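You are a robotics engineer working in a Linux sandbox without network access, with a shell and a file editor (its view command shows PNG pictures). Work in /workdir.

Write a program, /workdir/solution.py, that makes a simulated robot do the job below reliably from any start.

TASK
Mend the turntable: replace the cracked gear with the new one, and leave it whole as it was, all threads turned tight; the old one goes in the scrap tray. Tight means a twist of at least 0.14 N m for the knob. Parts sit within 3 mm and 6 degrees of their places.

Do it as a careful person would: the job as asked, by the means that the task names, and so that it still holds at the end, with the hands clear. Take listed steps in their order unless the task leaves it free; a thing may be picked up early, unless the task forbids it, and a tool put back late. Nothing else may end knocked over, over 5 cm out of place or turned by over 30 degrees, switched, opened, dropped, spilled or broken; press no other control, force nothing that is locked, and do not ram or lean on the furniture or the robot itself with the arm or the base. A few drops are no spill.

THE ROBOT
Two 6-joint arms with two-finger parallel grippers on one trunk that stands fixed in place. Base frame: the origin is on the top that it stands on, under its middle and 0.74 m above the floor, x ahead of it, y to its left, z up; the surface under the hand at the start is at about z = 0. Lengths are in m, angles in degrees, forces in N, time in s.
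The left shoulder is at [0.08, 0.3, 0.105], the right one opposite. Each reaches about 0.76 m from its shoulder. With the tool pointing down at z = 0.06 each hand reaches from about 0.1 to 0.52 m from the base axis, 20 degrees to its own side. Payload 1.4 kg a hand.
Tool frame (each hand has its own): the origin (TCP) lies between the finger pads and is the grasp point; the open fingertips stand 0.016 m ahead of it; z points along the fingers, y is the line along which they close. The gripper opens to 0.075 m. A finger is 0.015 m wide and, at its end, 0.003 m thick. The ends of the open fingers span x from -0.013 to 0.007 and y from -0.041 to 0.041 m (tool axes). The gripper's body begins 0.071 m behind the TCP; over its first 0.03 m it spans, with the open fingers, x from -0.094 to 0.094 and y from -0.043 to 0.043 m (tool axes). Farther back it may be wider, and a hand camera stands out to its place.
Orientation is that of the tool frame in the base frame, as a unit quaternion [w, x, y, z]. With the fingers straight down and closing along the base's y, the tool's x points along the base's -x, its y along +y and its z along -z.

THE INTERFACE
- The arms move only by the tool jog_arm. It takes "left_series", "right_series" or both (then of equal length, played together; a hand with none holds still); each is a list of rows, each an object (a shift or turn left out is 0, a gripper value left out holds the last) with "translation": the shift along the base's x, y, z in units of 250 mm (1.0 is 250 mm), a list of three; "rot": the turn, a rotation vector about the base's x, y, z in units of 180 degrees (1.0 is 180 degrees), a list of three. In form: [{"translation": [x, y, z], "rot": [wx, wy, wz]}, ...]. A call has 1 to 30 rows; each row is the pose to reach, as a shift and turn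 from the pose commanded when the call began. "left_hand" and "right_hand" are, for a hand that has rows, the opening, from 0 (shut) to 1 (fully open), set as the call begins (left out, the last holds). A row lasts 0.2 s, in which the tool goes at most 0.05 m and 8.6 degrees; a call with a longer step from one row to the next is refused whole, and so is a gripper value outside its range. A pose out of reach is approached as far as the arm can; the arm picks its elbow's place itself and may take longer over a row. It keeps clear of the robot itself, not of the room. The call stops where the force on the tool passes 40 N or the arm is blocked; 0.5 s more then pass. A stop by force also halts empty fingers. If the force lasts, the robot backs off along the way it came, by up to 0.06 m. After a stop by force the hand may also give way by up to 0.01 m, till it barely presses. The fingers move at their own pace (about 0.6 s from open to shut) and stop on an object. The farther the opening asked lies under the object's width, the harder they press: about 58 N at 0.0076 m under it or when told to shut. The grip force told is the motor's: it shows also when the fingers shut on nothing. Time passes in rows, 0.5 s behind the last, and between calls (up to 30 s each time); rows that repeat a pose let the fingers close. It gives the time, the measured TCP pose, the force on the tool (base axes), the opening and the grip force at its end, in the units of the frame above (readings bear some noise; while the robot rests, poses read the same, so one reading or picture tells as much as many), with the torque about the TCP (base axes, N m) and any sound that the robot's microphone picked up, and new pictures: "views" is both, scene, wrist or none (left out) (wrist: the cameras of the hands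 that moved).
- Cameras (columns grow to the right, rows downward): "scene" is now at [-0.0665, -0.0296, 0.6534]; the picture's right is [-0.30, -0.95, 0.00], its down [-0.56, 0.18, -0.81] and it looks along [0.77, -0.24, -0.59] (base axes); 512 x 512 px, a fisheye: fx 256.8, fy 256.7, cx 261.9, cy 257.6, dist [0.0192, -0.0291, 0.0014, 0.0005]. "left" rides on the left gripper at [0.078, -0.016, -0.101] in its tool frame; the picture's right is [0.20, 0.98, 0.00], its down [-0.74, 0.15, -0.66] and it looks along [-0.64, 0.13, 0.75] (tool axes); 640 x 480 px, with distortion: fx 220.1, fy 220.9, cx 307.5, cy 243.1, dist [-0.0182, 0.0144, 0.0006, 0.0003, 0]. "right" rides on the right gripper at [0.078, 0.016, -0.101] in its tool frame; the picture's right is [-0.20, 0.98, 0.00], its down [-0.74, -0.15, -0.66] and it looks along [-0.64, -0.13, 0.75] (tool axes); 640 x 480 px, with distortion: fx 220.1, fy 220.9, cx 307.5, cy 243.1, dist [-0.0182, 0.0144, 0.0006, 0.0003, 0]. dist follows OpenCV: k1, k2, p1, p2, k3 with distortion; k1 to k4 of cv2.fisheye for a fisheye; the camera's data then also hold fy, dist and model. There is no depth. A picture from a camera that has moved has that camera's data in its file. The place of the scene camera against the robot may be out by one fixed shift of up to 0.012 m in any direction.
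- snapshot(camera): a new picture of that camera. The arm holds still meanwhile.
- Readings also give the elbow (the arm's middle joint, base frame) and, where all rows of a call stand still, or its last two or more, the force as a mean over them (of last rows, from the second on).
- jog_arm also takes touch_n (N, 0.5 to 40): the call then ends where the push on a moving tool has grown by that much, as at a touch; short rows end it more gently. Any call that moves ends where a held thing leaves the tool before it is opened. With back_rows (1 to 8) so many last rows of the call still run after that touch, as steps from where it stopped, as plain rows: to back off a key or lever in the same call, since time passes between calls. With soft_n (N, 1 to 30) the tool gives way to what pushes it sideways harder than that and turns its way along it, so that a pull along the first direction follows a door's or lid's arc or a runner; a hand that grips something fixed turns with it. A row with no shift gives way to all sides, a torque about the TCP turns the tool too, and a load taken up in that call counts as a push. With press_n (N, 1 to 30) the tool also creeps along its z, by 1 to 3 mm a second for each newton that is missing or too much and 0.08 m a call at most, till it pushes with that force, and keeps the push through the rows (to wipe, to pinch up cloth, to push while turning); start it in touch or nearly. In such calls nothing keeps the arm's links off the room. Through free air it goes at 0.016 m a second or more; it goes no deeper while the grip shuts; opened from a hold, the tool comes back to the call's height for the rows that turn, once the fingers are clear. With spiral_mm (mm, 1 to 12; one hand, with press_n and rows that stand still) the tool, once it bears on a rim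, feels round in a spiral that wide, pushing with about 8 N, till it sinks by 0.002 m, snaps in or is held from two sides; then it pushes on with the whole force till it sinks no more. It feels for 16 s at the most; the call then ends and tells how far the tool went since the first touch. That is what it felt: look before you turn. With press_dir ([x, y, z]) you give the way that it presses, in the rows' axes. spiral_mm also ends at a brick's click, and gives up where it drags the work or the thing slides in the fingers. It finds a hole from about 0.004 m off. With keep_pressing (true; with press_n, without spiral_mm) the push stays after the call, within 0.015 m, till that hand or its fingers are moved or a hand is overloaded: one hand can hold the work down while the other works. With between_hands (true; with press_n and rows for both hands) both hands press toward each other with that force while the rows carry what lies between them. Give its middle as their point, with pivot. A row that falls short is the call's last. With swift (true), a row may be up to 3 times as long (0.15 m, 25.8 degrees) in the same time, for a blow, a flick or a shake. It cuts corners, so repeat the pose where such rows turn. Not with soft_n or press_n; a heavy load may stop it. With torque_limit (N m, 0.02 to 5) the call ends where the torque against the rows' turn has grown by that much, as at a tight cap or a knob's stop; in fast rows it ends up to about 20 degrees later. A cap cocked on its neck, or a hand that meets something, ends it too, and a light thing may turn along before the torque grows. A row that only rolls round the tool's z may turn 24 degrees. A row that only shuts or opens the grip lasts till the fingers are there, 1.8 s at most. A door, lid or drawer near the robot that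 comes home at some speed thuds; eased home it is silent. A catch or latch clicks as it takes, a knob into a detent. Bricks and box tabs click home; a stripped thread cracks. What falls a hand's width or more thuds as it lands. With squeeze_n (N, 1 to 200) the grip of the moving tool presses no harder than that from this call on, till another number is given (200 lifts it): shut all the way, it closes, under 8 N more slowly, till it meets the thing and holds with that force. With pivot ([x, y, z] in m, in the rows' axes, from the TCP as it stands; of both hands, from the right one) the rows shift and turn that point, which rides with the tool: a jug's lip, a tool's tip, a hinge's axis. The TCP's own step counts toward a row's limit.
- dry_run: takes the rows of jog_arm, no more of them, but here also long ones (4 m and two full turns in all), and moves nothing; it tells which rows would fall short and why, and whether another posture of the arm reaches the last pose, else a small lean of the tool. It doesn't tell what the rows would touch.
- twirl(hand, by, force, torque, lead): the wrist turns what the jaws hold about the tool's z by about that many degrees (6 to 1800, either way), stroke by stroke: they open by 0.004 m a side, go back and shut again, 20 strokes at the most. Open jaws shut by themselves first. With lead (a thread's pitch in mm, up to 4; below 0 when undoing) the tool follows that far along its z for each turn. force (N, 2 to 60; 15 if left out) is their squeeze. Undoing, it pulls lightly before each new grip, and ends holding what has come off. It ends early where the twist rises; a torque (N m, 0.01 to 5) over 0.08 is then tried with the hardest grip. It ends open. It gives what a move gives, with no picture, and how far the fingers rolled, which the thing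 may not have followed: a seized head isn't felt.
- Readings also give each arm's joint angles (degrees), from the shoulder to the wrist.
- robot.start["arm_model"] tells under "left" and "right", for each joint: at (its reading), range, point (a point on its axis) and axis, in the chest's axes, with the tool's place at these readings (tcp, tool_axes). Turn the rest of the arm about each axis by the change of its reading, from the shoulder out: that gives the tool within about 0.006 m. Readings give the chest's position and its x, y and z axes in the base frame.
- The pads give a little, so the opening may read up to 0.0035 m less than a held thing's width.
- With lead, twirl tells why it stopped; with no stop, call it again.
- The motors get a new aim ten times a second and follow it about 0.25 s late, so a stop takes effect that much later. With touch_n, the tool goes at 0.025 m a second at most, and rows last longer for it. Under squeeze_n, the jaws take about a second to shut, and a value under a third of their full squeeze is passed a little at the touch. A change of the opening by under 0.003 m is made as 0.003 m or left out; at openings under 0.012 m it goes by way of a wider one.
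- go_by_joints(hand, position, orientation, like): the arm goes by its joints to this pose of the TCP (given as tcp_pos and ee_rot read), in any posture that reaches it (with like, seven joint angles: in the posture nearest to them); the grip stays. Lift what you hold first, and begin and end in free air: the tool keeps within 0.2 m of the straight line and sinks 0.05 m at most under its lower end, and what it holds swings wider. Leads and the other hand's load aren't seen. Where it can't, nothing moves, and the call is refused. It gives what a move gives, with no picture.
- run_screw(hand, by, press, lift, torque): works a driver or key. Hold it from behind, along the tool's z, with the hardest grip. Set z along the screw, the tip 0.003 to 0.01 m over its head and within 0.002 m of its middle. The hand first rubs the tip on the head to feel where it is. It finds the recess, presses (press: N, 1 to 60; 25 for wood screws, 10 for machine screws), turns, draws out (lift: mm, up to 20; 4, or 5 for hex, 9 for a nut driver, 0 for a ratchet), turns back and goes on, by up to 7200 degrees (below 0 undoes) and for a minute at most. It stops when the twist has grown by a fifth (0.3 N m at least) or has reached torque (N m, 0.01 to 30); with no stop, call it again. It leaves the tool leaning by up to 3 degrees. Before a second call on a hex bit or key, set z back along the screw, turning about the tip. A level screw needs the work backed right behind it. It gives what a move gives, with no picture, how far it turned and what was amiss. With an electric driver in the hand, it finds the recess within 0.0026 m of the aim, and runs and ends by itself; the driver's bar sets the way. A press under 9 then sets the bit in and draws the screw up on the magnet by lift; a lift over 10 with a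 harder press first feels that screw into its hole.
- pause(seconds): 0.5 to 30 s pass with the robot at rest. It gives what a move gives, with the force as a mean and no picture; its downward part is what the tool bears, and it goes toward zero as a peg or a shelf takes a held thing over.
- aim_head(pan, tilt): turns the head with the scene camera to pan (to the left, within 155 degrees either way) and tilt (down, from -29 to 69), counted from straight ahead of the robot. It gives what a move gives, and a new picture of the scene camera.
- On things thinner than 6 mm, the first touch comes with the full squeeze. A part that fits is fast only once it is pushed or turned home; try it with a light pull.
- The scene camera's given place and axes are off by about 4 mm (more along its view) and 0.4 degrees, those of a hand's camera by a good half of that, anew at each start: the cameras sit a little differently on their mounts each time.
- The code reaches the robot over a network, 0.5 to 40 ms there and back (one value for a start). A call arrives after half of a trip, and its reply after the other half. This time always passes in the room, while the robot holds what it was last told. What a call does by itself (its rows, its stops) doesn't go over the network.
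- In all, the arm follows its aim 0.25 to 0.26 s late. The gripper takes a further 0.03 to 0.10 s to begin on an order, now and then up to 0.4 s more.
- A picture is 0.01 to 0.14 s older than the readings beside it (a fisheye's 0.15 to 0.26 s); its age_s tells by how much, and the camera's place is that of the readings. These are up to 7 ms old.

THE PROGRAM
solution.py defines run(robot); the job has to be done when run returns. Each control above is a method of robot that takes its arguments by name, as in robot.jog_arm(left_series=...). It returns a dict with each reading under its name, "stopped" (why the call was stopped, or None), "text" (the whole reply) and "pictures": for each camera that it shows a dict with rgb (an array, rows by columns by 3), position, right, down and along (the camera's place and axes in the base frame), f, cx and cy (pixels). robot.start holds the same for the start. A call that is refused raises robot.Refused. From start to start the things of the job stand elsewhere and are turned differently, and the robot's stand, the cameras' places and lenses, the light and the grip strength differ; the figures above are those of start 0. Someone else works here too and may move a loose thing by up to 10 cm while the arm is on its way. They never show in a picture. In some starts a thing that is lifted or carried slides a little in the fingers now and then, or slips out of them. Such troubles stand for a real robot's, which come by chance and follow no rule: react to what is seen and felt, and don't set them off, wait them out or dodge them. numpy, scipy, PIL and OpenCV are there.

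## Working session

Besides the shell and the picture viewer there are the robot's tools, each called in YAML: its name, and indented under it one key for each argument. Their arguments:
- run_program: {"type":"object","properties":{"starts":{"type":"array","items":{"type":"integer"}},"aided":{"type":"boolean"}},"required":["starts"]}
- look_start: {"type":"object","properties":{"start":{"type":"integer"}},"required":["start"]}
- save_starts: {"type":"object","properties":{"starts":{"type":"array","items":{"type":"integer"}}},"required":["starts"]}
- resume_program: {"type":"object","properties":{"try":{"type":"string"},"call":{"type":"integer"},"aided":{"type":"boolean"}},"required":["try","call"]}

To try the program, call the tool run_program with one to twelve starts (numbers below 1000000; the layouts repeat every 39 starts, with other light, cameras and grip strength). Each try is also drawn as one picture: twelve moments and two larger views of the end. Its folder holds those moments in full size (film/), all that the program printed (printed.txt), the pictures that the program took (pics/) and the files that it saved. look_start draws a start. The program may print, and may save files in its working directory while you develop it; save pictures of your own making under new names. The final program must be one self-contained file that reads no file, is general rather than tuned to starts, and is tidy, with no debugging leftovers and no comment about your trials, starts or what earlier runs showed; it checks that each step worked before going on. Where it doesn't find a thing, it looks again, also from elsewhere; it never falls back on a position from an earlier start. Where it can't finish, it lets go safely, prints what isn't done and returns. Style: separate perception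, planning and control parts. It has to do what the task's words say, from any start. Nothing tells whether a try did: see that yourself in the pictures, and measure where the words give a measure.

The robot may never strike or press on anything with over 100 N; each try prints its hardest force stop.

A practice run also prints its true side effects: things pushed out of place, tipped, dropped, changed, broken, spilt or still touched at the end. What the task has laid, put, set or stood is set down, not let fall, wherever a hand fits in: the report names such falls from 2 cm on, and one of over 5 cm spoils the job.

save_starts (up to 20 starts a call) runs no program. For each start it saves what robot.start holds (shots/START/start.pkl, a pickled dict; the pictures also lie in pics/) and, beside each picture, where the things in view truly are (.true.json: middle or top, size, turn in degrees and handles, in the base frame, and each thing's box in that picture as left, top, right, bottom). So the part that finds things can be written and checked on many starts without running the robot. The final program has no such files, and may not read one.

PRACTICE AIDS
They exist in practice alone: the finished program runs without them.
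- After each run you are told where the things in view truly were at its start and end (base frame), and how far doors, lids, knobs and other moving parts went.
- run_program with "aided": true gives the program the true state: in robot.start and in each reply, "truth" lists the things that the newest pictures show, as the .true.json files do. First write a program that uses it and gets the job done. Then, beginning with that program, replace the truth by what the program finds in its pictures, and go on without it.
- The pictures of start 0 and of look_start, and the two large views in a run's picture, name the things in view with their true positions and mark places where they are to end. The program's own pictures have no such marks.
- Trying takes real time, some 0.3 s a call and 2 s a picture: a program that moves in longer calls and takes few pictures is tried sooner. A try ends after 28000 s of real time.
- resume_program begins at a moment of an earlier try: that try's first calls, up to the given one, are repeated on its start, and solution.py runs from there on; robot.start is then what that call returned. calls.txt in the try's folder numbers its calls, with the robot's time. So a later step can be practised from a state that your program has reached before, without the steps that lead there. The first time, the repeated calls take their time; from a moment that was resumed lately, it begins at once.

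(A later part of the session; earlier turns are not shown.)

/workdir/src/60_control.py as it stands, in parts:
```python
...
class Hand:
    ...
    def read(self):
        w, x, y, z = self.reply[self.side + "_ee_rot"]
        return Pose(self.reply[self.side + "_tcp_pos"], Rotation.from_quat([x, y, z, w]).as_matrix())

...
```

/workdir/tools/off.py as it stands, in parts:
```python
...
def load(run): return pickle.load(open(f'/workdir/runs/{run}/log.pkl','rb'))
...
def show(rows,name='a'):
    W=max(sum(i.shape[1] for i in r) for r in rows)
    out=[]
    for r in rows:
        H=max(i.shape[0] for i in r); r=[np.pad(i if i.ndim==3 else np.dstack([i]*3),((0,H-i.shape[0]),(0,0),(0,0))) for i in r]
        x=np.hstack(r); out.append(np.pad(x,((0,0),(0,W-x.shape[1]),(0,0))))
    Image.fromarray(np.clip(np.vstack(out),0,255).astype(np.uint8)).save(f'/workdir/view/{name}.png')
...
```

```bash
cd /workdir; cat src/55_plan.py src/60_control.py; cat tools/off.py tools/x6.py tools/mk.sh
```

```text
def finger_outline(opening):
    """Points on the edges of the fingers, in the tool's frame."""
    rise = np.arange(0, 0.085, 0.006)
    return np.concatenate([np.c_[x, side * (opening / 2 + outer * (0.003 + 0.2 * rise)), FINGERTIP - rise]
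                           for x in (np.maximum(-0.013 - 1.2 * rise, -0.094), 0.007 + 0.28 * rise)
                           for side in (-1, 1) for outer in (0, 1)])


def hand_outline(opening):
    """Points on the underside of the fingers, the gripper's body and its camera, and round the wrist."""
    body = np.mgrid[-0.094:0.03:7j, -0.06:0.06:7j, -0.065:-0.065:1j].reshape(3, -1).T
    camera = np.mgrid[0.03:0.11:5j, -0.05:0.05:5j, -0.08:-0.08:1j].reshape(3, -1).T
    return np.r_[finger_outline(opening), body, camera, cylinder(0.06, -0.17, -0.27)[::3]]


def part_outline(kind):
    return np.concatenate([cylinder(radius, 0) for radius in np.arange(kind.radius, 0, -0.012)])


def grip_pose(kind, lean=0.0):
    """The tool's pose in the frame of a part that it grips, leaning about the fingertips."""
    tips = kind.held - FINGERTIP + 0.01 * abs(np.sin(np.radians(lean)))
    return fingers_down(UP * tips, 0, lean) @ Pose(-UP * FINGERTIP)


def least_roll(yaw, roll):
    """The usual cost of a grasp with this heading, which rolls the hand so far from its middle."""
    return abs(roll) / 45


class Planner:
    """Chooses postures, routes and parking places that keep the hand and its load clear."""
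    CRUISE, CEILING, MARGIN = 0.045, 0.16, 0.012
    STEEPEST = 36    # the lean at which the hand still clears the bench
    POSTURES = [(roll, 0) for roll in range(-105, 106, 15)] + [(0, -15)]    # the hand's roll and lean
    POSTURES += product(range(-90, 91, 30), (15, 30))      # these reach far out, or close up to something tall
    POSTURES += product((-60, -45, 45, 60), (-15, -25))    # these reach in close to the arm's own foot
    BANDS = [(0.2, 0.3), (0.25, 0.25), (0.2, 0.2), (0.15, 0.15)]

    def __init__(self, model, work):
        self.model, self.work = model, work

    def azimuth(self, point):
        return heading(point - self.model.foot)

    def outward(self, point):
        """The level shift from a point close to the arm's foot to where the hand has room to rise."""
        return direction(self.azimuth(point)) * max(0.1 - gap(point, self.model.foot), 0)

    def chart(self, without, spread):
        return ndimage.maximum_filter(self.work.heights(without), 2 * int(round(spread / self.work.STEP)) + 1)

    def depths(self, chart, tool, outline):
        """How deep each point of an outline lies in what the chart shows."""
        points = tool.apply(outline)
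        return self.work.lookup(chart, points) - points[:, 2]

    def floor(self, load):
        """The chart for travel: everything with a margin, and over any loose thing that may have been moved."""
        return np.maximum(self.chart(load, 0.008) + self.MARGIN, self.CRUISE)

    def rank(self, stances, outline, part):
        """The stances (cost, tool pose) that the arm can reach from above, the one with most room first."""
        near, wide = self.chart(part, 0.004), self.chart(part, 0.02)
        ranked = []
        for cost, tool in stances:
            if min(self.model.solve(tool.shifted(UP * rise))[1] for rise in (0, self.CRUISE)) > 2:
                cost += np.clip(self.depths(near, tool, outline), 0, None).sum() / 0.003
                cost += np.clip(self.depths(wide, tool, outline), 0, None).sum() / 0.1
                ranked.append((cost, tool))
        return [tool for _, tool in sorted(ranked, key=lambda entry: entry[0])]

    def grasps(self, part, outline, roll_cost, aside):
        """Stances round a part, set aside from it away from the arm's foot; the closing fingers draw it after them."""
        if part.toppled:
            return self.rank(self.righting_grasps(part.pose), outline, part)
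        stances = []
        for roll, lean in self.POSTURES:
            yaw = self.azimuth(part.pose.p) + roll
            frame = part.pose @ level((0, 0, 0), yaw - part.pose.yaw)
            if part.pose.tilt < 3:
                frame = level(part.pose.p, yaw)
            tool = frame @ Pose([0, -aside * np.sign(roll), 0]) @ grip_pose(part.kind, lean)
            stances.append((roll_cost(yaw, roll) + abs(lean) / 5, tool))
        return self.rank(stances, outline, part)

    def righting_grasps(self, knob):
        """Stances across the head of a toppled knob, the hand leaning over as far as it can the way the knob has."""
        head, floor = knob.apply(UP * KNOB.face), knob_footing(knob)[2] + 0.004
        for way in [heading(knob.R[:, 2])] if knob.tilt < 150 else self.azimuth(head) + np.arange(0, 360, 30):
            for lean in self.STEEPEST * np.linspace(-1, 1, 8):
                tool = fingers_down(head, way + 180 * (lean > 0), lean) @ Pose(UP * (0.008 - FINGERTIP))
                yield -abs(lean) / 5, tool.shifted(UP * max(0, floor - tool.apply(UP * FINGERTIP)[2]))

    def righting_stances(self, grip, point):
        """Stances that set a toppled knob down as near upright as the hand can lean, lying across the arm's reach."""
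        needed = heading([-grip.R[2, 2], -grip.R[0, 2]])
        for roll in range(-105, 106, 15):
            for lean in np.clip(needed, -self.STEEPEST, self.STEEPEST) * np.linspace(0, 1, 4):
                tool = fingers_down(point, self.azimuth(point) + roll, lean)
                cost = abs(needed - lean) / 5 + abs(abs(roll) - 90) / 45
                yield cost, tool.shifted(point - knob_footing(tool @ grip))

    def set_downs(self, part, grip, outline, point, may_lean):
        """Tool poses that stand a held part on a point; where it may lean, on the edge of its underside."""
        if part.kind is KNOB and grip.tilt < SQUARE_GRIP:
            return self.rank(self.righting_stances(grip, point), hand_outline(KNOB.width), part)
        rest = grip.inverse()
        rest = level((0, 0, 0), -tool_yaw(rest)) @ rest
        stances = []
        for roll, lean in self.POSTURES:
            if may_lean or not lean:
                edge = part.kind.radius * abs(np.sin(np.radians(lean)))
                frame = level(point + UP * edge, self.azimuth(point) + roll) @ Pose(R=turn([0, -lean, 0]))
                stances.append((abs(roll) / 45 + abs(lean) / 5, frame @ rest))
        return self.rank(stances, outline, part)

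    def room(self, heights, top=0.0):
        """The distance of each cell from the nearest thing that is higher than top."""
        return ndimage.distance_transform_edt(heights <= top) * self.work.STEP

    def way_out(self, part):
        """The level shift that draws a part out from under the arm's shoulder or the foot of the mast."""
        point, overhangs = part.pose.p, self.work.overhangs
        if all(solid.outside(point) > part.kind.radius or point[2] > solid.top for solid in overhangs):
            return np.zeros(3)
        clear = self.work.cells[self.room(self.work.heights(part, overhangs)) > part.kind.radius]
        return min(clear - at_height(point, 0), key=np.linalg.norm, default=np.zeros(3))

    def parking(self, part, reserved=()):
        """Bare places for a part at an easy reach, the roomiest and nearest to the turntable first."""
        cells, heights = self.work.cells, self.work.heights(part, [*reserved, *self.work.overhangs])
        room, headroom = self.room(heights) - part.kind.radius, self.room(heights, SPINDLE_TOP)
        reach, way, mast = (np.linalg.norm(cells - point, axis=2)
                            for point in (self.model.foot, self.work.housing.p, np.zeros(3)))
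        merit = 4 * np.minimum(room, 0.025) + np.minimum(room, 0.05) + 2 * np.minimum(headroom, 0.14) - 0.6 * way
        merit -= 3 * np.maximum(np.abs(reach - 0.28) - 0.09, 0) + 3 * np.maximum(0.23 - mast, 0)
        usable = (room > 0.008) & (reach > 0.13) & (reach < 0.45) & (cells[..., 0] > self.model.foot[0])
        places = []
        for point in cells[usable][np.argsort(-merit[usable])]:
            if all(gap(point, other) > 0.06 for other in places):
                places.append(point)
            if len(places) == 8:
                break
        return places

    def over(self, tool, outline, load, least):
        """The pose straight above this one from which the hand can travel."""
        return tool.shifted(UP * max(least, self.depths(self.floor(load), tool, outline).max()))

    def sweep(self, start, goal, band):
        """Poses at height zero that swing round the arm's foot, keeping within a band of reaches on the way."""
        ends, leans = [], []
        for pose in (start, goal):
            azimuth, yaw = self.azimuth(pose.p), tool_yaw(pose)
            ends.append(np.array([gap(pose.p, self.model.foot), azimuth, wrap(yaw - azimuth)]))
            leans.append(Pose(R=turn(-UP * yaw) @ pose.R))
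        corners = [ends[0]] + [np.r_[np.clip(end[0], *band), end[1:]] for end in ends] + [ends[1]]
        steps = []
        for a, b in zip(corners, corners[1:]):
            steps += list(np.linspace(a, b, int(np.abs((b - a) / [0.006, 1.2, 3]).max()) + 1, endpoint=False))
        steps.append(ends[1])
        return [level(self.model.foot + direction(azimuth) * reach, azimuth + roll) @ leans[0].towards(leans[1], share)
                for (reach, azimuth, roll), share in zip(steps, np.linspace(0, 1, len(steps)))]

    def routes(self, start, goal, outline, load):
        """Ways to the goal within the arm's range, as low as the things on them allow; the most direct first."""
        floor, reaches = self.floor(load), np.array([gap(pose.p, self.model.foot) for pose in (start, goal)])
        detours = [band for band in self.BANDS if np.abs(np.clip(reaches, *band) - reaches).max() > 0.02]
        for band in [(0, np.inf)] + detours:
            poses = self.sweep(start, goal, band)
            heights = np.array([self.depths(floor, pose, outline).max() for pose in poses])
            leaving = np.array([gap(pose.p, start.p) < 0.015 and pose.angle(start) < 7 for pose in poses])
            if heights[0] > start.p[2]:
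                heights[leaving] = start.p[2]
            heights = np.maximum(heights, min(start.p[2], goal.p[2]))
            heights[0], heights[-1] = start.p[2], max(heights[-1], goal.p[2])
            index = np.arange(len(poses))
            heights = (heights - 0.008 * np.abs(index - index[:, None])).max(1)
            poses = [pose.shifted(UP * z) for pose, z in zip(poses, heights)]
            poses = poses[:-1:2] + [poses[-1], goal]
            if heights.max() < 0.25 and all(self.model.solve(pose)[1] > 0 for pose in poses[:0:-1]):
                yield poses


# ----------------------------------------------------------------- control

class Setback(Exception):
    """A step went wrong and is worth another try."""


class Hand:
    """Moves one hand by true poses and takes its pictures."""
    FULL_OPENING = 0.075
    BEARING = 6    # N: more than friction alone shows in a slow descent

    def __init__(self, robot, side):
        self.robot, self.side = robot, side
        self.model = ArmModel(robot.start, side)
        self.reply = robot.start
        self.aim = self.read
        self.opening = self.width

    @property
    def joints(self):
        return np.array(self.reply[self.side + "_joint angles"])[JOINTS]

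    @property
    def read(self):
        w, x, y, z = self.reply[self.side + "_ee_rot"]
        return Pose(self.reply[self.side + "_tcp_pos"], Rotation.from_quat([x, y, z, w]).as_matrix())

    @property
    def tool(self):
        return self.model.error(self.joints) @ self.read

    @property
    def width(self):
        return self.reply[self.side + "_width"]

    @property
    def squeeze(self):
        return self.reply[self.side + "_gripper_force"]

    @property
    def lift(self):
        """The upward force on the tool."""
        return self.reply[self.side + "_contact_force"][2]

    @property
    def twist(self):
        """The torque on the tool about the vertical."""
        return self.reply[self.side + "_moment"][2]

    def look(self):
        view = View(self.robot.snapshot(camera=self.side)["pictures"][self.side])
        view.pose = self.model.camera(self.joints, view.told)
        view.hide(self.tool.apply(finger_outline(self.width + 0.012)))
        return view

    def series(self, poses):
        return {self.side + "_series": [{"translation": ((pose.p - self.aim.p) / 0.25).tolist(),
                                         "rot": (turn_vector(pose.R @ self.aim.R.T) / 180).tolist()} for pose in poses]}

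    def jog(self, poses, opening=None, **options):
        """Play rows through these poses, given as the arm reads them. Tells whether they ran to their end."""
        if opening is not None:
            self.opening = opening
            options[self.side + "_hand"] = opening / self.FULL_OPENING
        self.reply = self.robot.jog_arm(**self.series(poses), **options)
        done = not self.reply["stopped"] and not any("out of reach" in key for key in self.reply)
        self.aim = poses[-1] if done else self.read
        return done

    def can_follow(self, path):
        """Whether the arm can take these poses without meeting its limits or the robot itself."""
        poses = [self.model.as_read(pose) for pose in path]
        return not any("fall short" in key for key in self.robot.dry_run(**self.series(poses)))

    def follow(self, path, pace=0.025, turning=7.5, **options):
        """Go through true poses at so many metres and degrees a row, and come to rest."""
        poses = [self.aim] + [self.model.as_read(pose) for pose in path]
        rows = np.r_[0, np.cumsum([max(np.linalg.norm(b.p - a.p) / pace, a.angle(b) / turning, 1e-6)
                                   for a, b in zip(poses, poses[1:])])]
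        marks = np.interp(np.linspace(0, rows[-1], int(rows[-1]) + 2)[1:], rows, np.arange(len(poses)))
        poses += poses[-1:]
        poses = [poses[int(mark)].towards(poses[int(mark) + 1], mark % 1) for mark in marks] + poses[-1:]
        return all(self.jog(poses[i:i + 30], **options) for i in range(0, len(poses), 30))

    def glide(self, path, **options):
        """Follow a path through free air, and learn by how much the arm trails its aim."""
        if not self.follow(path, **options):
            raise Setback("the arm was stopped on its way")
        self.aim = self.aim.towards(self.read, 0.3)

    def nudge(self, shift, rotation=(0, 0, 0), pace=0.004, **options):
        """Go on from the present aim, whatever the arm trails it by."""
        goal = self.aim.shifted(shift).turned(rotation)
        count = int(max(np.linalg.norm(shift) / pace, np.linalg.norm(rotation) / 3)) + 1
        return self.jog([self.aim.towards(goal, (i + 1) / count) for i in range(count)] + [goal], **options)

    def correct(self, goal, **options):
        """Take up what the tool's reading still lacks of a true pose."""
        return self.nudge(goal.p - self.tool.p, turn_vector(goal.R @ self.tool.R.T), **options)

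    def ease_off(self):
        """Rise by small steps till the tool bears on nothing; tells whether it did bear on something."""
        bore = self.lift > self.BEARING
        for _ in range(8):
            if self.lift > self.BEARING:
                self.nudge(UP * 0.001)
        return bore

    def settle(self, goal, tolerance=0.001):
        """Come down on a pose till it is met, each time from above, so that the joints' friction stays on one side."""
        if self.tool.angle(goal) > 5 or gap(self.tool.p, goal.p) > 0.02:
            self.glide([goal.shifted(UP * max(self.tool.p[2] - goal.p[2], 0.009))])
        for gain in (1.0, 0.8, 0.6, 0.6):
            end = self.aim.shifted(gain * (goal.p - self.tool.p)).turned(gain * turn_vector(goal.R @ self.tool.R.T))
            if not self.jog([end.shifted(UP * rise) for rise in (0.009, 0.009, 0.006, 0.003, 0, 0)]):
                raise Setback("the hand was stopped as it came down")
            if self.ease_off():
                goal = Pose(at_height(goal.p, self.tool.p[2] + 0.001), goal.R)
            if gap(self.tool.p, goal.p) < tolerance and abs(self.tool.p[2] - goal.p[2]) < 0.0015:
                break
        self.aim = self.read

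    def lower(self, z, force=9):
        """Go straight down to a height or a touch; tells whether it was a touch."""
        return not self.nudge(UP * (z - self.tool.p[2]), touch_n=force)

    def tap(self, rest, depth, twist):
        """Lift a little above an aim at which the load just bears, then press below it, twisting to and fro."""
        pressing = [rest.shifted(-UP * depth).turned(UP * twist * sense) for sense in (0, 1, 0, -1, 0, 0)]
        self.jog([rest.shifted(UP * rise) for rise in (0.004, 0.004, 0.001, -0.002)] + pressing)

    def set_fingers(self, opening, **options):
        self.jog([self.aim], opening, **options)
import glob,pickle,sys,os,json
_src=''.join(open(f).read() for f in sorted(glob.glob('/workdir/src/*.py')))
exec(compile(_src,'src','exec'))
from PIL import Image
np.set_printoptions(precision=4,suppress=True,linewidth=200)
def fmt(T): return '[%.1f %.1f %.1f | %.1f %.1f %.1f]'%(*(T.p*1e3),*Rotation.from_matrix(T.R@(FINGERS_DOWN if T.R[2,2]<0 else np.eye(3))).as_euler('ZYX',degrees=True))
def load(run): return pickle.load(open(f'/workdir/runs/{run}/log.pkl','rb'))
def shot(s): return pickle.load(open(f'/workdir/shots/{s}/start.pkl','rb'))
def truth(s):
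    th={}
    for c in ('scene','left','right'):
        for t in json.load(open(f'/workdir/shots/{s}/pics/000_{c}.true.json'))['things']:
            if 'centre' in t and (t['name']!='leaflet' or 'leaflet' not in th or abs(t['centre'][1]-th['marker platter']['centre'][1])<abs(th['leaflet']['centre'][1]-th['marker platter']['centre'][1])): th[t['name']]=t
    return th
STARTS=[s for s in range(39) if s not in(7,8)]
def show(rows,name='a'):
    W=max(sum(i.shape[1] for i in r) for r in rows)
    out=[]
    for r in rows:
        H=max(i.shape[0] for i in r); r=[np.pad(i if i.ndim==3 else np.dstack([i]*3),((0,H-i.shape[0]),(0,0),(0,0))) for i in r]
        x=np.hstack(r); out.append(np.pad(x,((0,0),(0,W-x.shape[1]),(0,0))))
    Image.fromarray(np.clip(np.vstack(out),0,255).astype(np.uint8)).save(f'/workdir/view/{name}.png')
def top(v,frame,half,step): return v.sample(v.rgb,plane_grid(frame,half,step))[::-1,::-1].copy()
class Run:
    def __init__(s,name,side=None,cal=5):
        s.L=L=load(name)
        s.side=side or [l[1]['camera'] for l in L if l[0]=='snapshot' and l[1]['camera']!='scene'][0]
        s.snaps=[i for i,l in enumerate(L) if l[0]=='snapshot' and l[1]['camera']==s.side]
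        s.m=ArmModel(L[0][2],s.side); t=truth(int(name.split('start')[1])%39)['marker platter']
        s.platter=level(at_height(t['centre'],PLATTER.seat),t['yaw']+90); S=[]
        for i in s.snaps[(2 if int(name[:3])>23 else 0):][:cal]:
            v=s.view(i); p=find_platter(v,[s.platter],0.06)
            if p is None: continue
            S.append((s.q(i),v.told,v.pose.inverse()@p)); s.platter=s.m.calibrate(S,s.platter)
    def rep(s,i):
        while s.side+'_joint angles' not in s.L[i][2]: i-=1
        return s.L[i][2]
    def q(s,i): return np.array(s.rep(i)[s.side+'_joint angles'])[JOINTS]
    def tool(s,i):
        r=s.rep(i); w,x,y,z=r[s.side+'_ee_rot']; return s.m.error(s.q(i))@Pose(r[s.side+'_tcp_pos'],Rotation.from_quat([x,y,z,w]).as_matrix())
    def view(s,i):
        P=s.L[i][2]['pictures']
        if s.side not in P: return View(P['scene'])
        v=View(P[s.side]); v.pose=s.m.error(s.q(i))@v.told@s.m.mount_error; return v
    def true(s,i,name):
        for t in s.L[i][2].get('truth',[]):
            if t['name']==name and 'centre' in t: return t
import re
def parse(s):
    a=[float(x) for x in re.findall(r'-?[\d.]+',s)]; return Pose(np.array(a[:3])*1e-3,Rotation.from_euler('ZYX',a[3:6],degrees=True).as_matrix())
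def events(run,pat):
    """(index of the picture's call, line) for the dev lines that match"""
    L=load(run); n=0; out=[]
    for l in open(f'/workdir/runs/{run}/dev.txt'):
        m=re.match(r'  #(\d+)',l)
        if m: n=int(m.group(1))
        elif re.search(pat,l):
            i=n+1
            while i<len(L) and L[i][0]=='snapshot' and L[i][1]['camera']=='scene': i+=1
            out.append((i,l.strip()))
    return out
def state(run,n):
    class U(pickle.Unpickler):
        def persistent_load(s,n): return None if n=='robot' else globals()[n]
    return U(open(f'/workdir/runs/{run}/state_{n}.pkl','rb')).load()[0]
def states(run): return sorted(int(f.split('_')[-1][:-4]) for f in glob.glob(f'/workdir/runs/{run}/state_*.pkl'))
def chart(job,marks=(),without=None,k=2):
    w=job.work; h=w.heights(without); im=cv2.applyColorMap(np.uint8(np.clip(h/0.2,0,1)**0.7*255),cv2.COLORMAP_TURBO)[...,::-1].copy()
    for p in list(marks)+[w.foot]:
        i,j=np.round((p[:2]-w.foot[:2]+w.HALF)/w.STEP).astype(int); cv2.circle(im,(int(j),int(i)),2,(255,255,255),-1)
    c=len(im)//2; im=im[c-30:c+135,c-100:c+120][::-1,::-1]
    return cv2.resize(im,None,fx=k,fy=k,interpolation=cv2.INTER_NEAREST)
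def scenes(L): return [i for i,l in enumerate(L) if 'scene' in (l[2].get('pictures') or {})]
_attempt=Repair.attempt
def _logged(self,name,step):
    robot=self.robot; w=self.work; names=[n for n,_ in self.steps()]
    def one():
        say('>> STEP',name,robot.n,'%.0fs'%self.hand.reply['time'])
        if name in names and names.index(name)>0: checkpoint(self,robot,names.index(name))
        try: step()
        except (Setback,robot.Refused) as e: say('>> SETBACK',robot.n,e); raise
    ok=_attempt(self,name,one)
    say('>',*['%s %s'%(p.name[:5],p.pose and fmt(p.pose)) for p in (w.knob,w.platter,w.old_gear,w.new_gear)],'tray',w.tray and fmt(w.tray),'housing',w.housing and fmt(w.housing))
    return ok
Repair.attempt=_logged
_mg=Handler.measure_grip
def _mg2(self):
    r=_mg(self); t=self.robot.thing(self.load.name.replace('platter','marker platter')); say('> grip',self.load.name,r is not None,fmt(self.grip),'at',fmt(self.load.pose),t and (t['centre'],t['yaw'],t['tilt'])); return r
Handler.measure_grip=_mg2
_me=Handler.measure
def _me2(self,part,search):
    r=_me(self,part,search); t=self.robot.thing(part.name.replace('platter','marker platter')); say('> measure',part.name,r,fmt(part.pose),t and (t['centre'],t['yaw'],t['tilt'])); return r
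Handler.measure=_me2
_run=run
def run(robot):
    robot=Tap(robot)
    try:
        if not robot.resumed: return _run(robot)
        job,first=restore(robot,*robot.resumed); steps=job.steps()[first:]
        while steps and job.attempt(*steps[0]): del steps[0]
        job.withdraw(); print('left',[n for n,_ in steps])
    finally: _save()
#!/bin/bash
cd /workdir
if [ $# -gt 0 ]; then cat src/*.py tools/dev.py "$@" > solution.py; else cat src/*.py > solution.py; fi
mkdir -p /tmp/chk && cd /tmp/chk && python3 -c "import runpy; runpy.run_path('/workdir/solution.py')['run']; print('built')"
```

```bash
cd /workdir; for s in 209 215; do echo == $s; grep -n "STEP fit the platter" runs/054_start$s/dev.txt | head -2; awk '/STEP fit the platter/{f=1} f' runs/054_start$s/dev.txt | cut -c1-220 | head -50; done
```

```text
== 209
258:>> STEP fit the platter 246 294s
279:>> STEP fit the platter 264 314s
>> STEP fit the platter 246 294s
>> CHECKPOINT 246 7
  #247 294.7s series=1 hand=0.747 [270.2 -82.6 122.7 | 46.9 -6.5 1.2] F [0.0, 1.0, -2.7] Mz 0.02 w 56.4 0.0
  #248 dry_run every row is in reach
  #249 299.0s series=17 [214.2 -454.4 66.7 | -44.2 -4.6 1.1] F [3.3, -2.1, 0.3] Mz 0.03 w 56.4 0.1
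> measure platter True [226.3 -432.4 3.4 | -87.2 -1.0 -0.4] ([0.251, -0.428, 0.011], -176.0, 0)
  #251 299.9s series=1 hand=0.747 [214.3 -454.3 66.7 | -44.2 -4.6 1.1] F [2.8, -2.8, 0.4] Mz 0.05 w 56.4 0.0
  #252 dry_run every row is in reach
  #253 301.3s series=3 [246.8 -444.4 69.3 | -37.7 -5.2 1.4] F [-3.4, 2.9, -1.8] Mz -0.05 w 56.4 0.0
> measure platter True [225.9 -432.1 3.0 | -87.1 -1.0 -0.5] ([0.251, -0.428, 0.011], -176.0, 0)
  #255 302.6s series=3 [244.9 -442.7 45.2 | -37.7 -4.8 1.4] F [-0.9, -0.2, 1.7] Mz -0.04 w 56.4 0.0
> measure platter True [226.1 -432.2 3.0 | -87.0 -1.1 -0.4] ([0.251, -0.428, 0.011], -176.0, 0)
  #257 304.4s series=6 [247.7 -444.2 29.4 | -37.7 -4.8 2.0] F [-1.3, 0.0, 0.9] Mz -0.05 w 56.4 0.0
  #258 305.8s series=1 hand=0.0 [248.0 -443.2 28.6 | -37.5 -4.9 2.0] F [3.1, -3.0, 4.9] Mz -0.04 w 38.3 52.2
  #259 308.3s series=7 touch_n=25 [249.2 -444.2 69.3 | -37.4 -5.5 2.0] F [-0.2, 0.3, -4.0] Mz -0.06 w 38.3 51.6
> grip platter True [0.9 -0.9 24.5 | 48.4 -1.4 0.3] at [227.5 -433.5 43.3 | -86.9 -1.4 0.2] ([0.253, -0.429, 0.05], -175.0, 1)
  #261 dry_run every row is in reach
  #262 311.5s series=23 [329.1 -298.2 71.9 | 1.1 -5.6 2.4] F [0.8, -0.2, 0.4] Mz 0.01 w 0.0 40.5 stopped in row 9: the held thing left the tool; the commanded pose is now the measured one
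>> SETBACK 262 the platter slipped out of the fingers
  #263 312.6s series=1 hand=0.6 [329.1 -298.3 71.8 | 1.1 -5.6 2.4] F [-0.4, -0.6, -0.2] Mz 0.01 w 44.9 0.0
  #264 313.6s series=2 [329.0 -298.7 80.1 | 1.0 -5.6 2.2] F [1.2, 0.4, -3.7] Mz -0.03 w 44.9 0.1
>> STEP fit the platter 264 314s
>> CHECKPOINT 264 7
  #265 314.6s series=1 hand=0.747 [329.2 -298.8 80.9 | 1.0 -5.6 2.2] F [-1.5, -1.0, -2.7] Mz 0.01 w 55.8 0.1
  #266 dry_run every row is in reach
  #267 316.4s series=5 [326.6 -295.3 70.0 | 29.6 -5.1 0.1] F [1.1, -1.0, -1.4] Mz -0.05 w 55.8 0.0
> measure platter False [305.5 -302.8 4.0 | -48.4 0.0 0.0] ([0.316, -0.342, 0.039], -152.0, 0)
  #271 dry_run every row is in reach
  #272 318.9s series=6 [323.7 -295.4 141.6 | 2.3 -5.5 1.8] F [-1.6, 0.8, -3.0] Mz 0.07 w 55.8 0.0
  #275 320.3s series=1 hand=0.747 [322.9 -295.2 142.0 | 2.1 -5.3 1.9] F [-2.3, 0.5, -1.8] Mz 0.07 w 55.8 0.1
  #276 dry_run every row is in reach
  #277 322.7s series=8 [341.4 -362.8 68.9 | -41.3 -3.5 3.7] F [-5.3, 1.7, -0.7] Mz 0.07 w 55.8 0.1
> measure platter False [320.7 -360.9 0.0 | -60.0 0.0 0.0] ([0.316, -0.342, 0.039], -152.0, 0)
  #279 dry_run every row is in reach
  #280 324.9s series=7 [277.8 -447.1 140.3 | -34.8 -5.1 1.6] F [0.5, -0.2, -3.2] Mz -0.06 w 55.8 0.1
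  #283 dry_run every row is in reach
  #284 328.6s series=12 [271.6 -145.9 141.4 | 35.6 -5.3 1.9] F [4.1, 3.3, 2.6] Mz -0.04 w 55.8 0.0
  #287 dry_run every row is in reach
  #288 331.2s series=7 [145.2 -52.5 140.8 | 70.8 -5.0 2.1] F [2.3, 4.8, 2.5] Mz -0.01 w 55.8 0.0
  #291 dry_run every row is in reach
  #292 337.1s series=23 [152.8 -546.3 141.9 | -68.1 -4.9 1.2] F [0.6, -2.5, 2.9] Mz 0.04 w 55.8 0.0
>> SETBACK 294 the platter was not found at rest within reach
  #295 338.6s series=1 hand=0.957 [153.2 -545.9 142.0 | -68.2 -4.9 1.2] F [-0.5, -1.0, -2.4] Mz 0.05 w 71.9 0.1
  #296 339.6s series=2 [153.7 -546.9 151.1 | -68.3 -5.2 1.2] F [-1.9, 4.3, -3.7] Mz -0.04 w 71.9 0.0
>> STEP fit the platter 296 340s
>> CHECKPOINT 296 7
  #297 340.5s series=1 hand=0.747 [153.7 -547.0 151.9 | -68.3 -5.1 1.1] F [-1.7, 4.4, -2.4] Mz -0.02 w 55.8 0.1
  #298 dry_run every row is in reach
  #299 343.9s series=12 [342.5 -364.9 68.1 | -41.6 -4.0 3.5] F [-3.0, 0.8, 0.2] Mz 0.02 w 55.8 0.0
> measure platter False [320.7 -360.9 0.0 | -60.0 0.0 0.0] ([0.316, -0.342, 0.039], -152.0, 0)
== 215
217:>> STEP fit the platter 209 261s
238:>> STEP fit the platter 227 282s
>> STEP fit the platter 209 261s
>> CHECKPOINT 209 7
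  #210 262.5s series=1 hand=0.747 [267.5 -151.2 122.1 | 43.0 -1.9 -0.8] F [0.1, 1.3, -2.3] Mz 0.0 w 56.4 0.0
  #211 dry_run every row is in reach
  #212 265.8s series=12 [243.5 -380.6 64.9 | -33.3 -2.0 -0.6] F [3.6, -1.4, 1.9] Mz 0.05 w 56.4 0.0
> measure platter True [219.3 -431.6 1.3 | -31.6 -0.2 -0.4] ([0.233, -0.435, 0.011], -121.0, 0)
  #214 266.7s series=1 hand=0.747 [243.5 -380.6 64.9 | -33.3 -2.0 -0.6] F [3.5, -2.9, 0.5] Mz 0.09 w 56.4 0.1
  #215 dry_run every row is in reach
  #216 268.4s series=4 [225.0 -442.3 66.8 | -37.0 -2.2 -0.9] F [-2.7, 3.2, -1.7] Mz -0.04 w 56.4 0.1
> measure platter True [220.3 -431.4 1.1 | -31.3 -0.1 -0.3] ([0.233, -0.435, 0.011], -121.0, 0)
  #218 269.6s series=3 [225.5 -442.5 42.6 | -36.7 -1.9 -0.9] F [-1.1, -0.3, 1.6] Mz -0.04 w 56.4 0.1
> measure platter True [220.6 -430.8 1.1 | -31.3 -0.2 -0.4] ([0.233, -0.435, 0.011], -121.0, 0)
  #220 271.5s series=6 [227.5 -442.5 25.6 | -36.3 -2.2 -1.0] F [0.0, 0.2, 2.3] Mz -0.07 w 56.4 0.0
  #221 272.9s series=1 hand=0.0 [227.5 -442.1 24.9 | -36.2 -2.5 -0.9] F [3.2, -4.0, 5.6] Mz -0.06 w 38.7 57.0
  #222 275.5s series=7 touch_n=25 [229.4 -443.0 66.9 | -36.2 -3.0 -1.0] F [-0.5, -0.1, -4.4] Mz -0.07 w 38.7 56.7
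> grip platter True [1.0 -1.4 23.3 | -8.4 -0.1 0.4] at [221.8 -432.2 43.5 | -31.1 -0.8 -0.5] ([0.234, -0.437, 0.052], -121.0, 1)
  #224 dry_run every row is in reach
  #225 279.4s series=19 [301.0 -244.4 105.1 | 16.2 -2.9 -0.6] F [1.3, -0.3, 1.3] Mz -0.03 w 0.0 40.2 stopped in row 13: the held thing left the tool; the commanded pose is now the measured one
>> SETBACK 225 the platter slipped out of the fingers
  #226 280.5s series=1 hand=0.6 [301.1 -244.5 105.1 | 16.2 -2.9 -0.6] F [0.3, 0.0, 0.2] Mz 0.01 w 44.7 0.1
  #227 281.5s series=2 [302.1 -244.5 113.4 | 16.1 -3.1 -0.7] F [-1.9, -0.1, -3.0] Mz 0.01 w 44.7 0.0
>> STEP fit the platter 227 282s
>> CHECKPOINT 227 7
  #228 282.5s series=1 hand=0.747 [301.8 -244.4 113.7 | 16.2 -3.1 -0.7] F [3.3, 1.3, 0.6] Mz 0.02 w 55.6 0.0
  #229 dry_run every row is in reach
  #230 286.2s series=14 [304.9 -254.7 68.4 | 108.1 -27.6 -4.2] F [-5.2, 1.6, -1.8] Mz -0.05 w 55.6 0.1
> measure platter False [288.0 -243.8 0.0 | 21.3 0.0 0.0] ([0.309, -0.296, 0.033], -67.0, 19)
  #234 dry_run every row is in reach
  #235 290.9s series=16 [312.4 -303.7 139.1 | 4.3 -3.3 -0.4] F [-4.5, 0.7, -2.7] Mz 0.1 w 55.6 0.0
  #238 dry_run every row is in reach
  #239 293.5s series=7 [262.9 -448.2 140.3 | -31.3 -2.5 -0.6] F [-3.9, 2.8, -2.4] Mz 0.08 w 55.6 0.0
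  #242 dry_run every row is in reach
  #243 297.3s series=12 [268.5 -157.3 140.1 | 37.5 -2.1 -0.8] F [4.0, 3.4, 2.1] Mz -0.02 w 55.6 0.0
  #246 dry_run every row is in reach
  #247 300.1s series=7 [148.7 -65.1 139.9 | 72.9 -2.1 -0.8] F [0.3, -0.5, 0.1] Mz -0.03 w 55.6 0.0
>> SETBACK 249 the platter was not found at rest within reach
  #250 301.7s series=1 hand=0.955 [149.6 -65.4 140.1 | 73.0 -2.0 -0.8] F [0.6, 1.6, 1.5] Mz -0.02 w 71.5 0.0
  #251 302.8s series=2 [148.9 -64.7 149.9 | 73.2 -2.3 -0.9] F [-0.8, -2.6, -3.2] Mz 0.0 w 71.5 0.0
>> STEP fit the platter 251 303s
>> CHECKPOINT 251 7
  #252 303.7s series=1 hand=0.747 [148.9 -64.8 150.2 | 73.2 -1.9 -0.9] F [-0.6, -3.9, -2.3] Mz 0.04 w 55.6 0.1
  #253 dry_run every row is in reach
  #254 307.2s series=13 [304.4 -256.3 68.0 | 108.1 -27.3 -4.3] F [-3.2, 2.6, -1.2] Mz -0.06 w 55.6 0.0
> measure platter False [288.0 -243.8 0.0 | 21.3 0.0 0.0] ([0.309, -0.296, 0.033], -67.0, 19)
  #258 dry_run every row is in reach
  #259 312.0s series=16 [314.4 -303.8 139.7 | 4.4 -3.1 -0.7] F [-5.5, -0.1, -2.8] Mz 0.06 w 55.6 0.0
  #262 dry_run every row is in reach
  #263 314.6s series=7 [263.4 -448.5 140.0 | -31.3 -2.5 -0.8] F [0.6, -0.8, 1.3] Mz 0.04 w 55.6 0.1
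  #266 dry_run every row is in reach
  #267 318.3s series=12 [267.9 -157.9 139.3 | 37.6 -2.1 -1.0] F [-3.3, -2.6, -2.5] Mz -0.05 w 55.6 0.1
```

```bash
cd /workdir; cat > /tmp/a.py <<'E'
exec(open('/workdir/tools/off.py').read())
rows=[]
for run,n in (('054_start209',267),('054_start215',230)):
    L=load(run)
    idx=[i for i in range(n,len(L)) if L[i][0]=='snapshot'][:8]
    print(run,[(i,L[i][1]['camera']) for i in idx])
    rows.append([L[i][2]['pictures'][L[i][1]['camera']]['rgb'] for i in idx[:3]])
show(rows)
E
python3 /tmp/a.py
```

```text
054_start209 [(268, 'right'), (269, 'scene'), (270, 'right'), (273, 'scene'), (274, 'right'), (278, 'right'), (281, 'scene'), (282, 'right')]
054_start215 [(231, 'right'), (232, 'scene'), (233, 'right'), (236, 'scene'), (237, 'right'), (240, 'scene'), (241, 'right'), (244, 'scene')]
```

View /workdir/view/a.png

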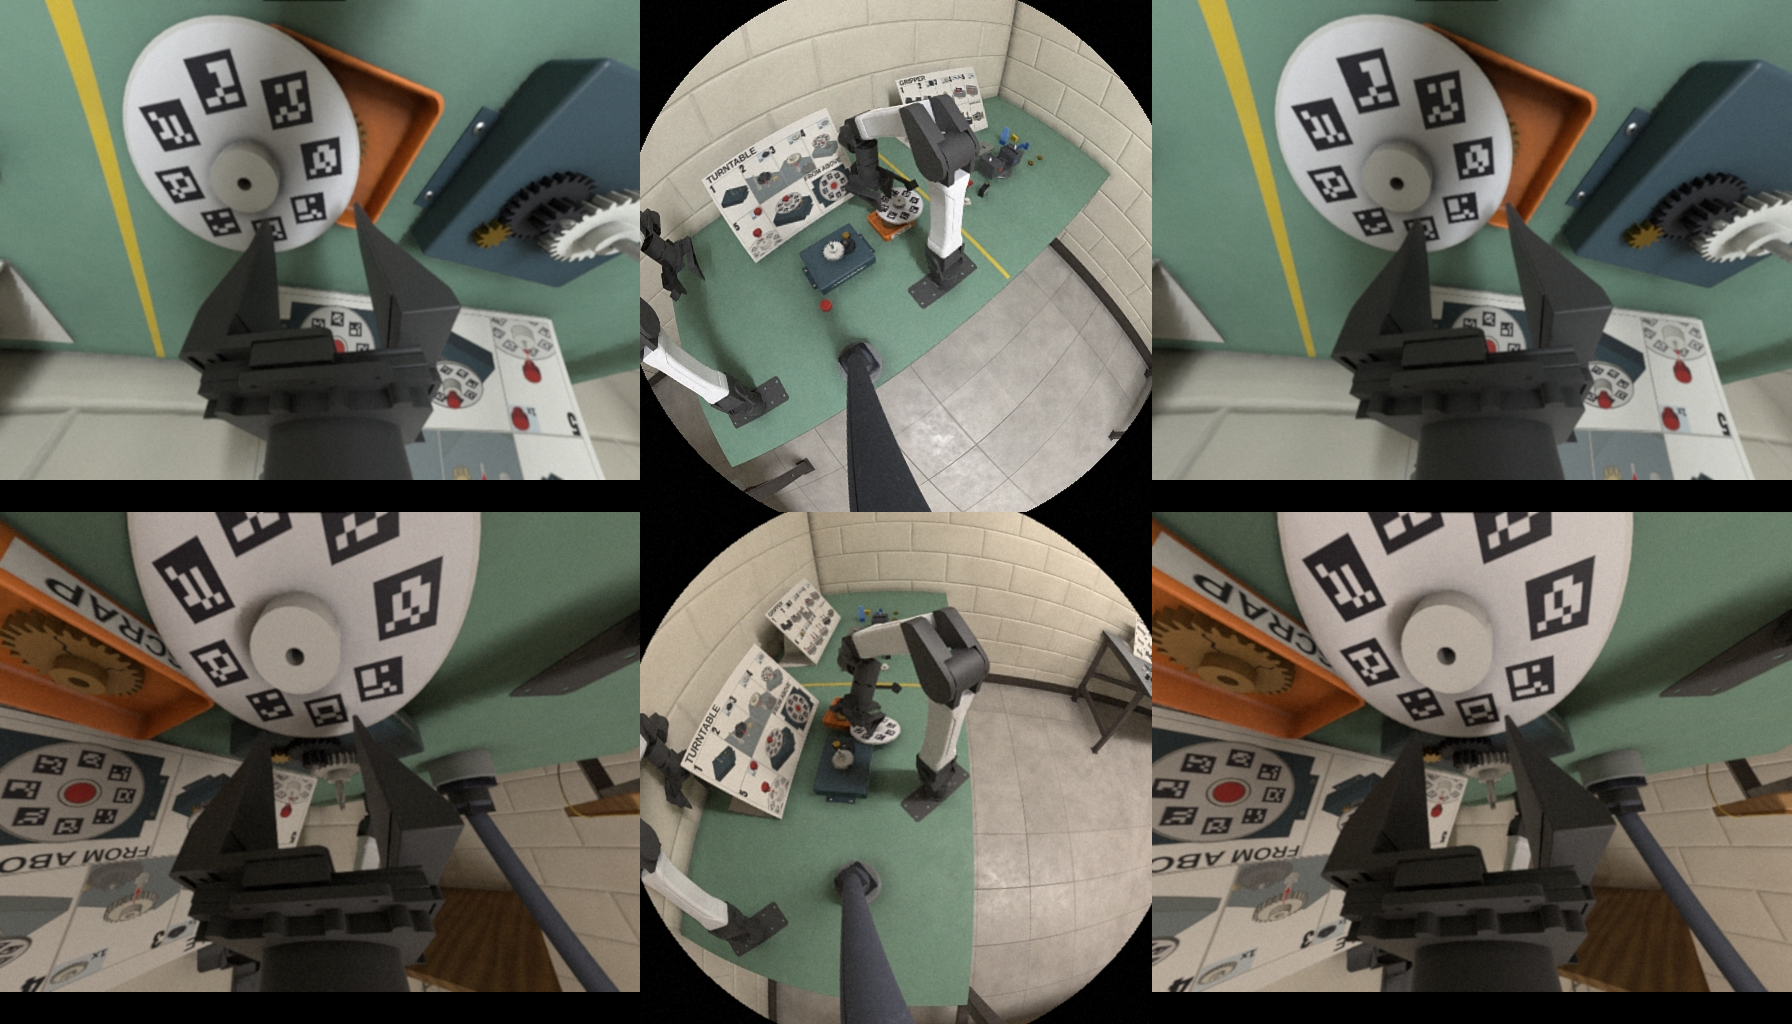

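```bash
cd /workdir; python3 -c "
import cv2; print(cv2.__version__, hasattr(cv2,'aruco'), hasattr(cv2.aruco,'ArucoDetector'))"
for f in runs/0[2-5]*/dev.txt; do awk -v f=$f '/SETBACK.*(slipped|missed)/{s=$0; n=1; next} n&&/^> measure/{print f, "|", substr(s,12,40), "|", substr($0,11,130); n=0}' $f; done | sed 's/runs\///; s/\/dev.txt//' | grep -v knob | cut -c1-190
```

```text
4.12.0 True True
028_start111 | 174 the new gear slipped out of the fing | new gear True [73.5 -123.2 3.2 | -6.3 0.3 0.5] ([0.079, -0.124, 0.01], -144.0, 0)
045_start152 | 193 the platter slipped out of the finge | platter True [178.3 52.4 3.1 | 83.4 -0.6 0.3] ([0.182, 0.047, 0.011], -6.0, 0)
050_start188 | 225 the platter slipped out of the finge | platter True [108.7 434.8 1.3 | 72.1 -0.4 0.7] ([0.112, 0.437, 0.011], -16.0, 0)
050_start192 | 146 the cracked gear slipped out of the  | cracked gear True [278.1 -100.2 56.5 | 13.3 0.9 -2.1] ([0.277, -0.1, 0.066], -83.0, 3)
050_start193 | 150 the cracked gear slipped out of the  | cracked gear True [265.6 -159.5 47.6 | -3.5 -0.3 0.7] ([0.267, -0.158, 0.056], -59.0, 0)
051_start149 | 147 the cracked gear slipped out of the  | cracked gear True [272.6 388.4 49.8 | 2.2 -0.7 -0.5] ([0.277, 0.4, 0.056], -93.0, 0)
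051_start188 | 149 the cracked gear slipped out of the  | cracked gear True [274.0 392.8 46.9 | 6.5 0.1 -0.4] ([0.277, 0.4, 0.056], -75.0, 0)
051_start198 | 147 the cracked gear slipped out of the  | cracked gear True [272.5 -103.1 48.0 | 6.2 -0.3 0.2] ([0.277, -0.1, 0.056], -76.0, 0)
052_start198 | 210 the platter slipped out of the finge | platter True [128.9 -42.7 0.8 | 12.7 0.2 -0.0] ([0.131, -0.04, 0.011], -76.0, 0)
054_start209 | 205 the new gear slipped out of the fing | new gear True [156.1 -202.0 2.1 | 58.8 0.2 -0.3] ([0.177, -0.2, 0.01], 143.0, 0)
054_start209 | 262 the platter slipped out of the finge | platter False [305.5 -302.8 4.0 | -48.4 0.0 0.0] ([0.316, -0.342, 0.039], -152.0, 0)
054_start215 | 225 the platter slipped out of the finge | platter False [288.0 -243.8 0.0 | 21.3 0.0 0.0] ([0.309, -0.296, 0.033], -67.0, 19)
054_start218 | 154 the cracked gear slipped out of the  | cracked gear True [290.5 -101.1 46.8 | 6.2 -0.6 0.2] ([0.277, -0.1, 0.056], -90.0, 0)
```

```bash
cd /workdir; cat tools/x8.py; cat tools/dev.py; cat tools/ed.py
```

```text
_rise=Handler.rise; _dropped=set()
def _truth(self):
    t=self.robot.thing('knob'); return t and (t['centre'],t['yaw'],t['tilt'])
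def _rise2(self,least=0.03):
    if self.load and self.load.kind is KNOB:
        key=gap(self.load.pose.p,self.work.housing.p)<0.02
        if key and key not in _dropped:
            _dropped.add(key); h=self.hand
            h.glide([h.tool.shifted(UP*(0.02+0.015*np.random.rand()))],pace=0.008); self.check_load()
            h.set_fingers(h.width+0.007); h.set_fingers(0); h.look(); say('> DROPPED',key,_truth(self)); self.check_load()
    return _rise(self,least)
Handler.rise=_rise2
_ins=Handler.inspect
def _ins2(self,knob):
    r=_ins(self,knob); say('> INSPECT',r,'tilt %.0f way %.0f'%(knob.pose.tilt,heading(knob.pose.R[:,2])),knob.pose.apply(UP*0.0105),_truth(self)); return r
Handler.inspect=_ins2
# short job: the knob off and on again
_steps=Repair.steps
Repair.steps=lambda self:[s for s in _steps(self) if 'knob' in s[0] or 'survey' in s[0] or 'check' in s[0]]


# ======================= development harness
import warnings; warnings.filterwarnings('ignore',message='Gimbal')
import pickle as _pickle, time as _time
np.set_printoptions(precision=4,suppress=True,linewidth=200)
_LOG=[]; _F=open('dev.txt','w')
def say(*a):
    print(*a,file=_F,flush=True)
def fmt(T): return '[%.1f %.1f %.1f | %.1f %.1f %.1f]'%(*(T.p*1e3),*Rotation.from_matrix(T.R@(FINGERS_DOWN if T.R[2,2]<0 else np.eye(3))).as_euler('ZYX',degrees=True))
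_BORING=('time','left_','right_','chest','head pan','left joints allow','right joints allow')
class Tap:
    def __init__(s,robot):
        s._r=robot; s.start=robot.start; s.Refused=robot.Refused; s.n=0; s.side='right'
        s.resumed=None
        if robot.start.get('time',1)>0:
            t,n=open('/workdir/resume.txt').read().split(); s.resumed=(t,int(n)); s.n=int(n)
        _LOG.append(('start',{},s.start)); s.truth=s.start.get('truth')
    def __getattr__(s,name):
        f=getattr(s._r,name)
        def g(**kw):
            r=f(**kw)
            s.n+=1; _LOG.append((name,kw,r)); s.truth=r.get('truth',s.truth)
            for sd in('left','right'):
                if sd+'_series' in kw or kw.get('hand')==sd: s.side=sd
            sd=s.side
            if sd+'_tcp_pos' in r:
                w,x,y,z=r[sd+'_ee_rot']
                extra=[l.replace('the force on the tool changed by as much as was asked','TOUCH').replace("the commanded pose now lies on the row's line, as far along as the tool got",'aim on line').replace(' (%s hand)'%sd,'') for l in r['text'].split('\n') if not l.startswith(_BORING) and not l.startswith('truth')]
                say('  #%d %s%.1fs'%(s.n,'' if name=='jog_arm' else name+' ',r['time']),' '.join('%s=%s'%(k.replace(sd+'_',''),len(v) if 'series' in k else (round(v,3) if isinstance(v,float) else v)) for k,v in kw.items()),fmt(Pose(r[sd+'_tcp_pos'],Rotation.from_quat([x,y,z,w]).as_matrix())),'F',r[sd+'_contact_force'],'Mz',r[sd+'_moment'][2],'w %.1f'%(r[sd+'_width']*1e3),r[sd+'_gripper_force'],*extra)
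            elif name!='snapshot': say('  #%d %s'%(s.n,name),r['text'][:300])
            return r
        return g
    def thing(s,name):
        for t in s.truth or []:
            if t['name']==name and 'centre' in t: return t
def _save():
    _pickle.dump(_LOG,open('log.pkl','wb'))
_NAMED={'KNOB':KNOB,'PLATTER':PLATTER,'GEAR':GEAR}
def checkpoint(job,robot,index):
    class P(_pickle.Pickler):
        def persistent_id(s,o):
            if o is robot: return 'robot'
            if isinstance(o,type) and o.__module__==__name__ and globals().get(o.__name__) is o: return o.__name__
            for n,k in _NAMED.items():
                if o is k: return n
    with open('state_%d.pkl'%robot.n,'wb') as f: P(f).dump((job,index))
    say('>> CHECKPOINT',robot.n,index)
def restore(robot,t,n):
    class U(_pickle.Unpickler):
        def persistent_load(s,n): return robot if n=='robot' else globals()[n]
    job,i=U(open('/workdir/runs/%s/state_%d.pkl'%(t,n),'rb')).load(); job.work.overhangs=Workplace(job.work.foot).overhangs
    return job,i
def begin(robot):
    """the job and the index of its next step, fresh or from a checkpoint"""
    if robot.resumed: return restore(robot,*robot.resumed)
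    return Repair(robot,find_turntable(robot)),0
def sub(f,a,b):
    f='/workdir/src/'+f+('' if f.endswith('.py') else '.py'); s=open(f).read(); assert s.count(a)==1,(f,a,s.count(a)); open(f,'w').write(s.replace(a,b))
def between(f,a,b,new):
    f='/workdir/src/'+f+('' if f.endswith('.py') else '.py'); s=open(f).read(); assert s.count(a)==1,(f,a,s.count(a)); i=s.index(a); j=s.index(b,i) if b else len(s); open(f,'w').write(s[:i]+new+s[j:])
def add(f,new):
    open('/workdir/src/'+f,'a').write(new)
```

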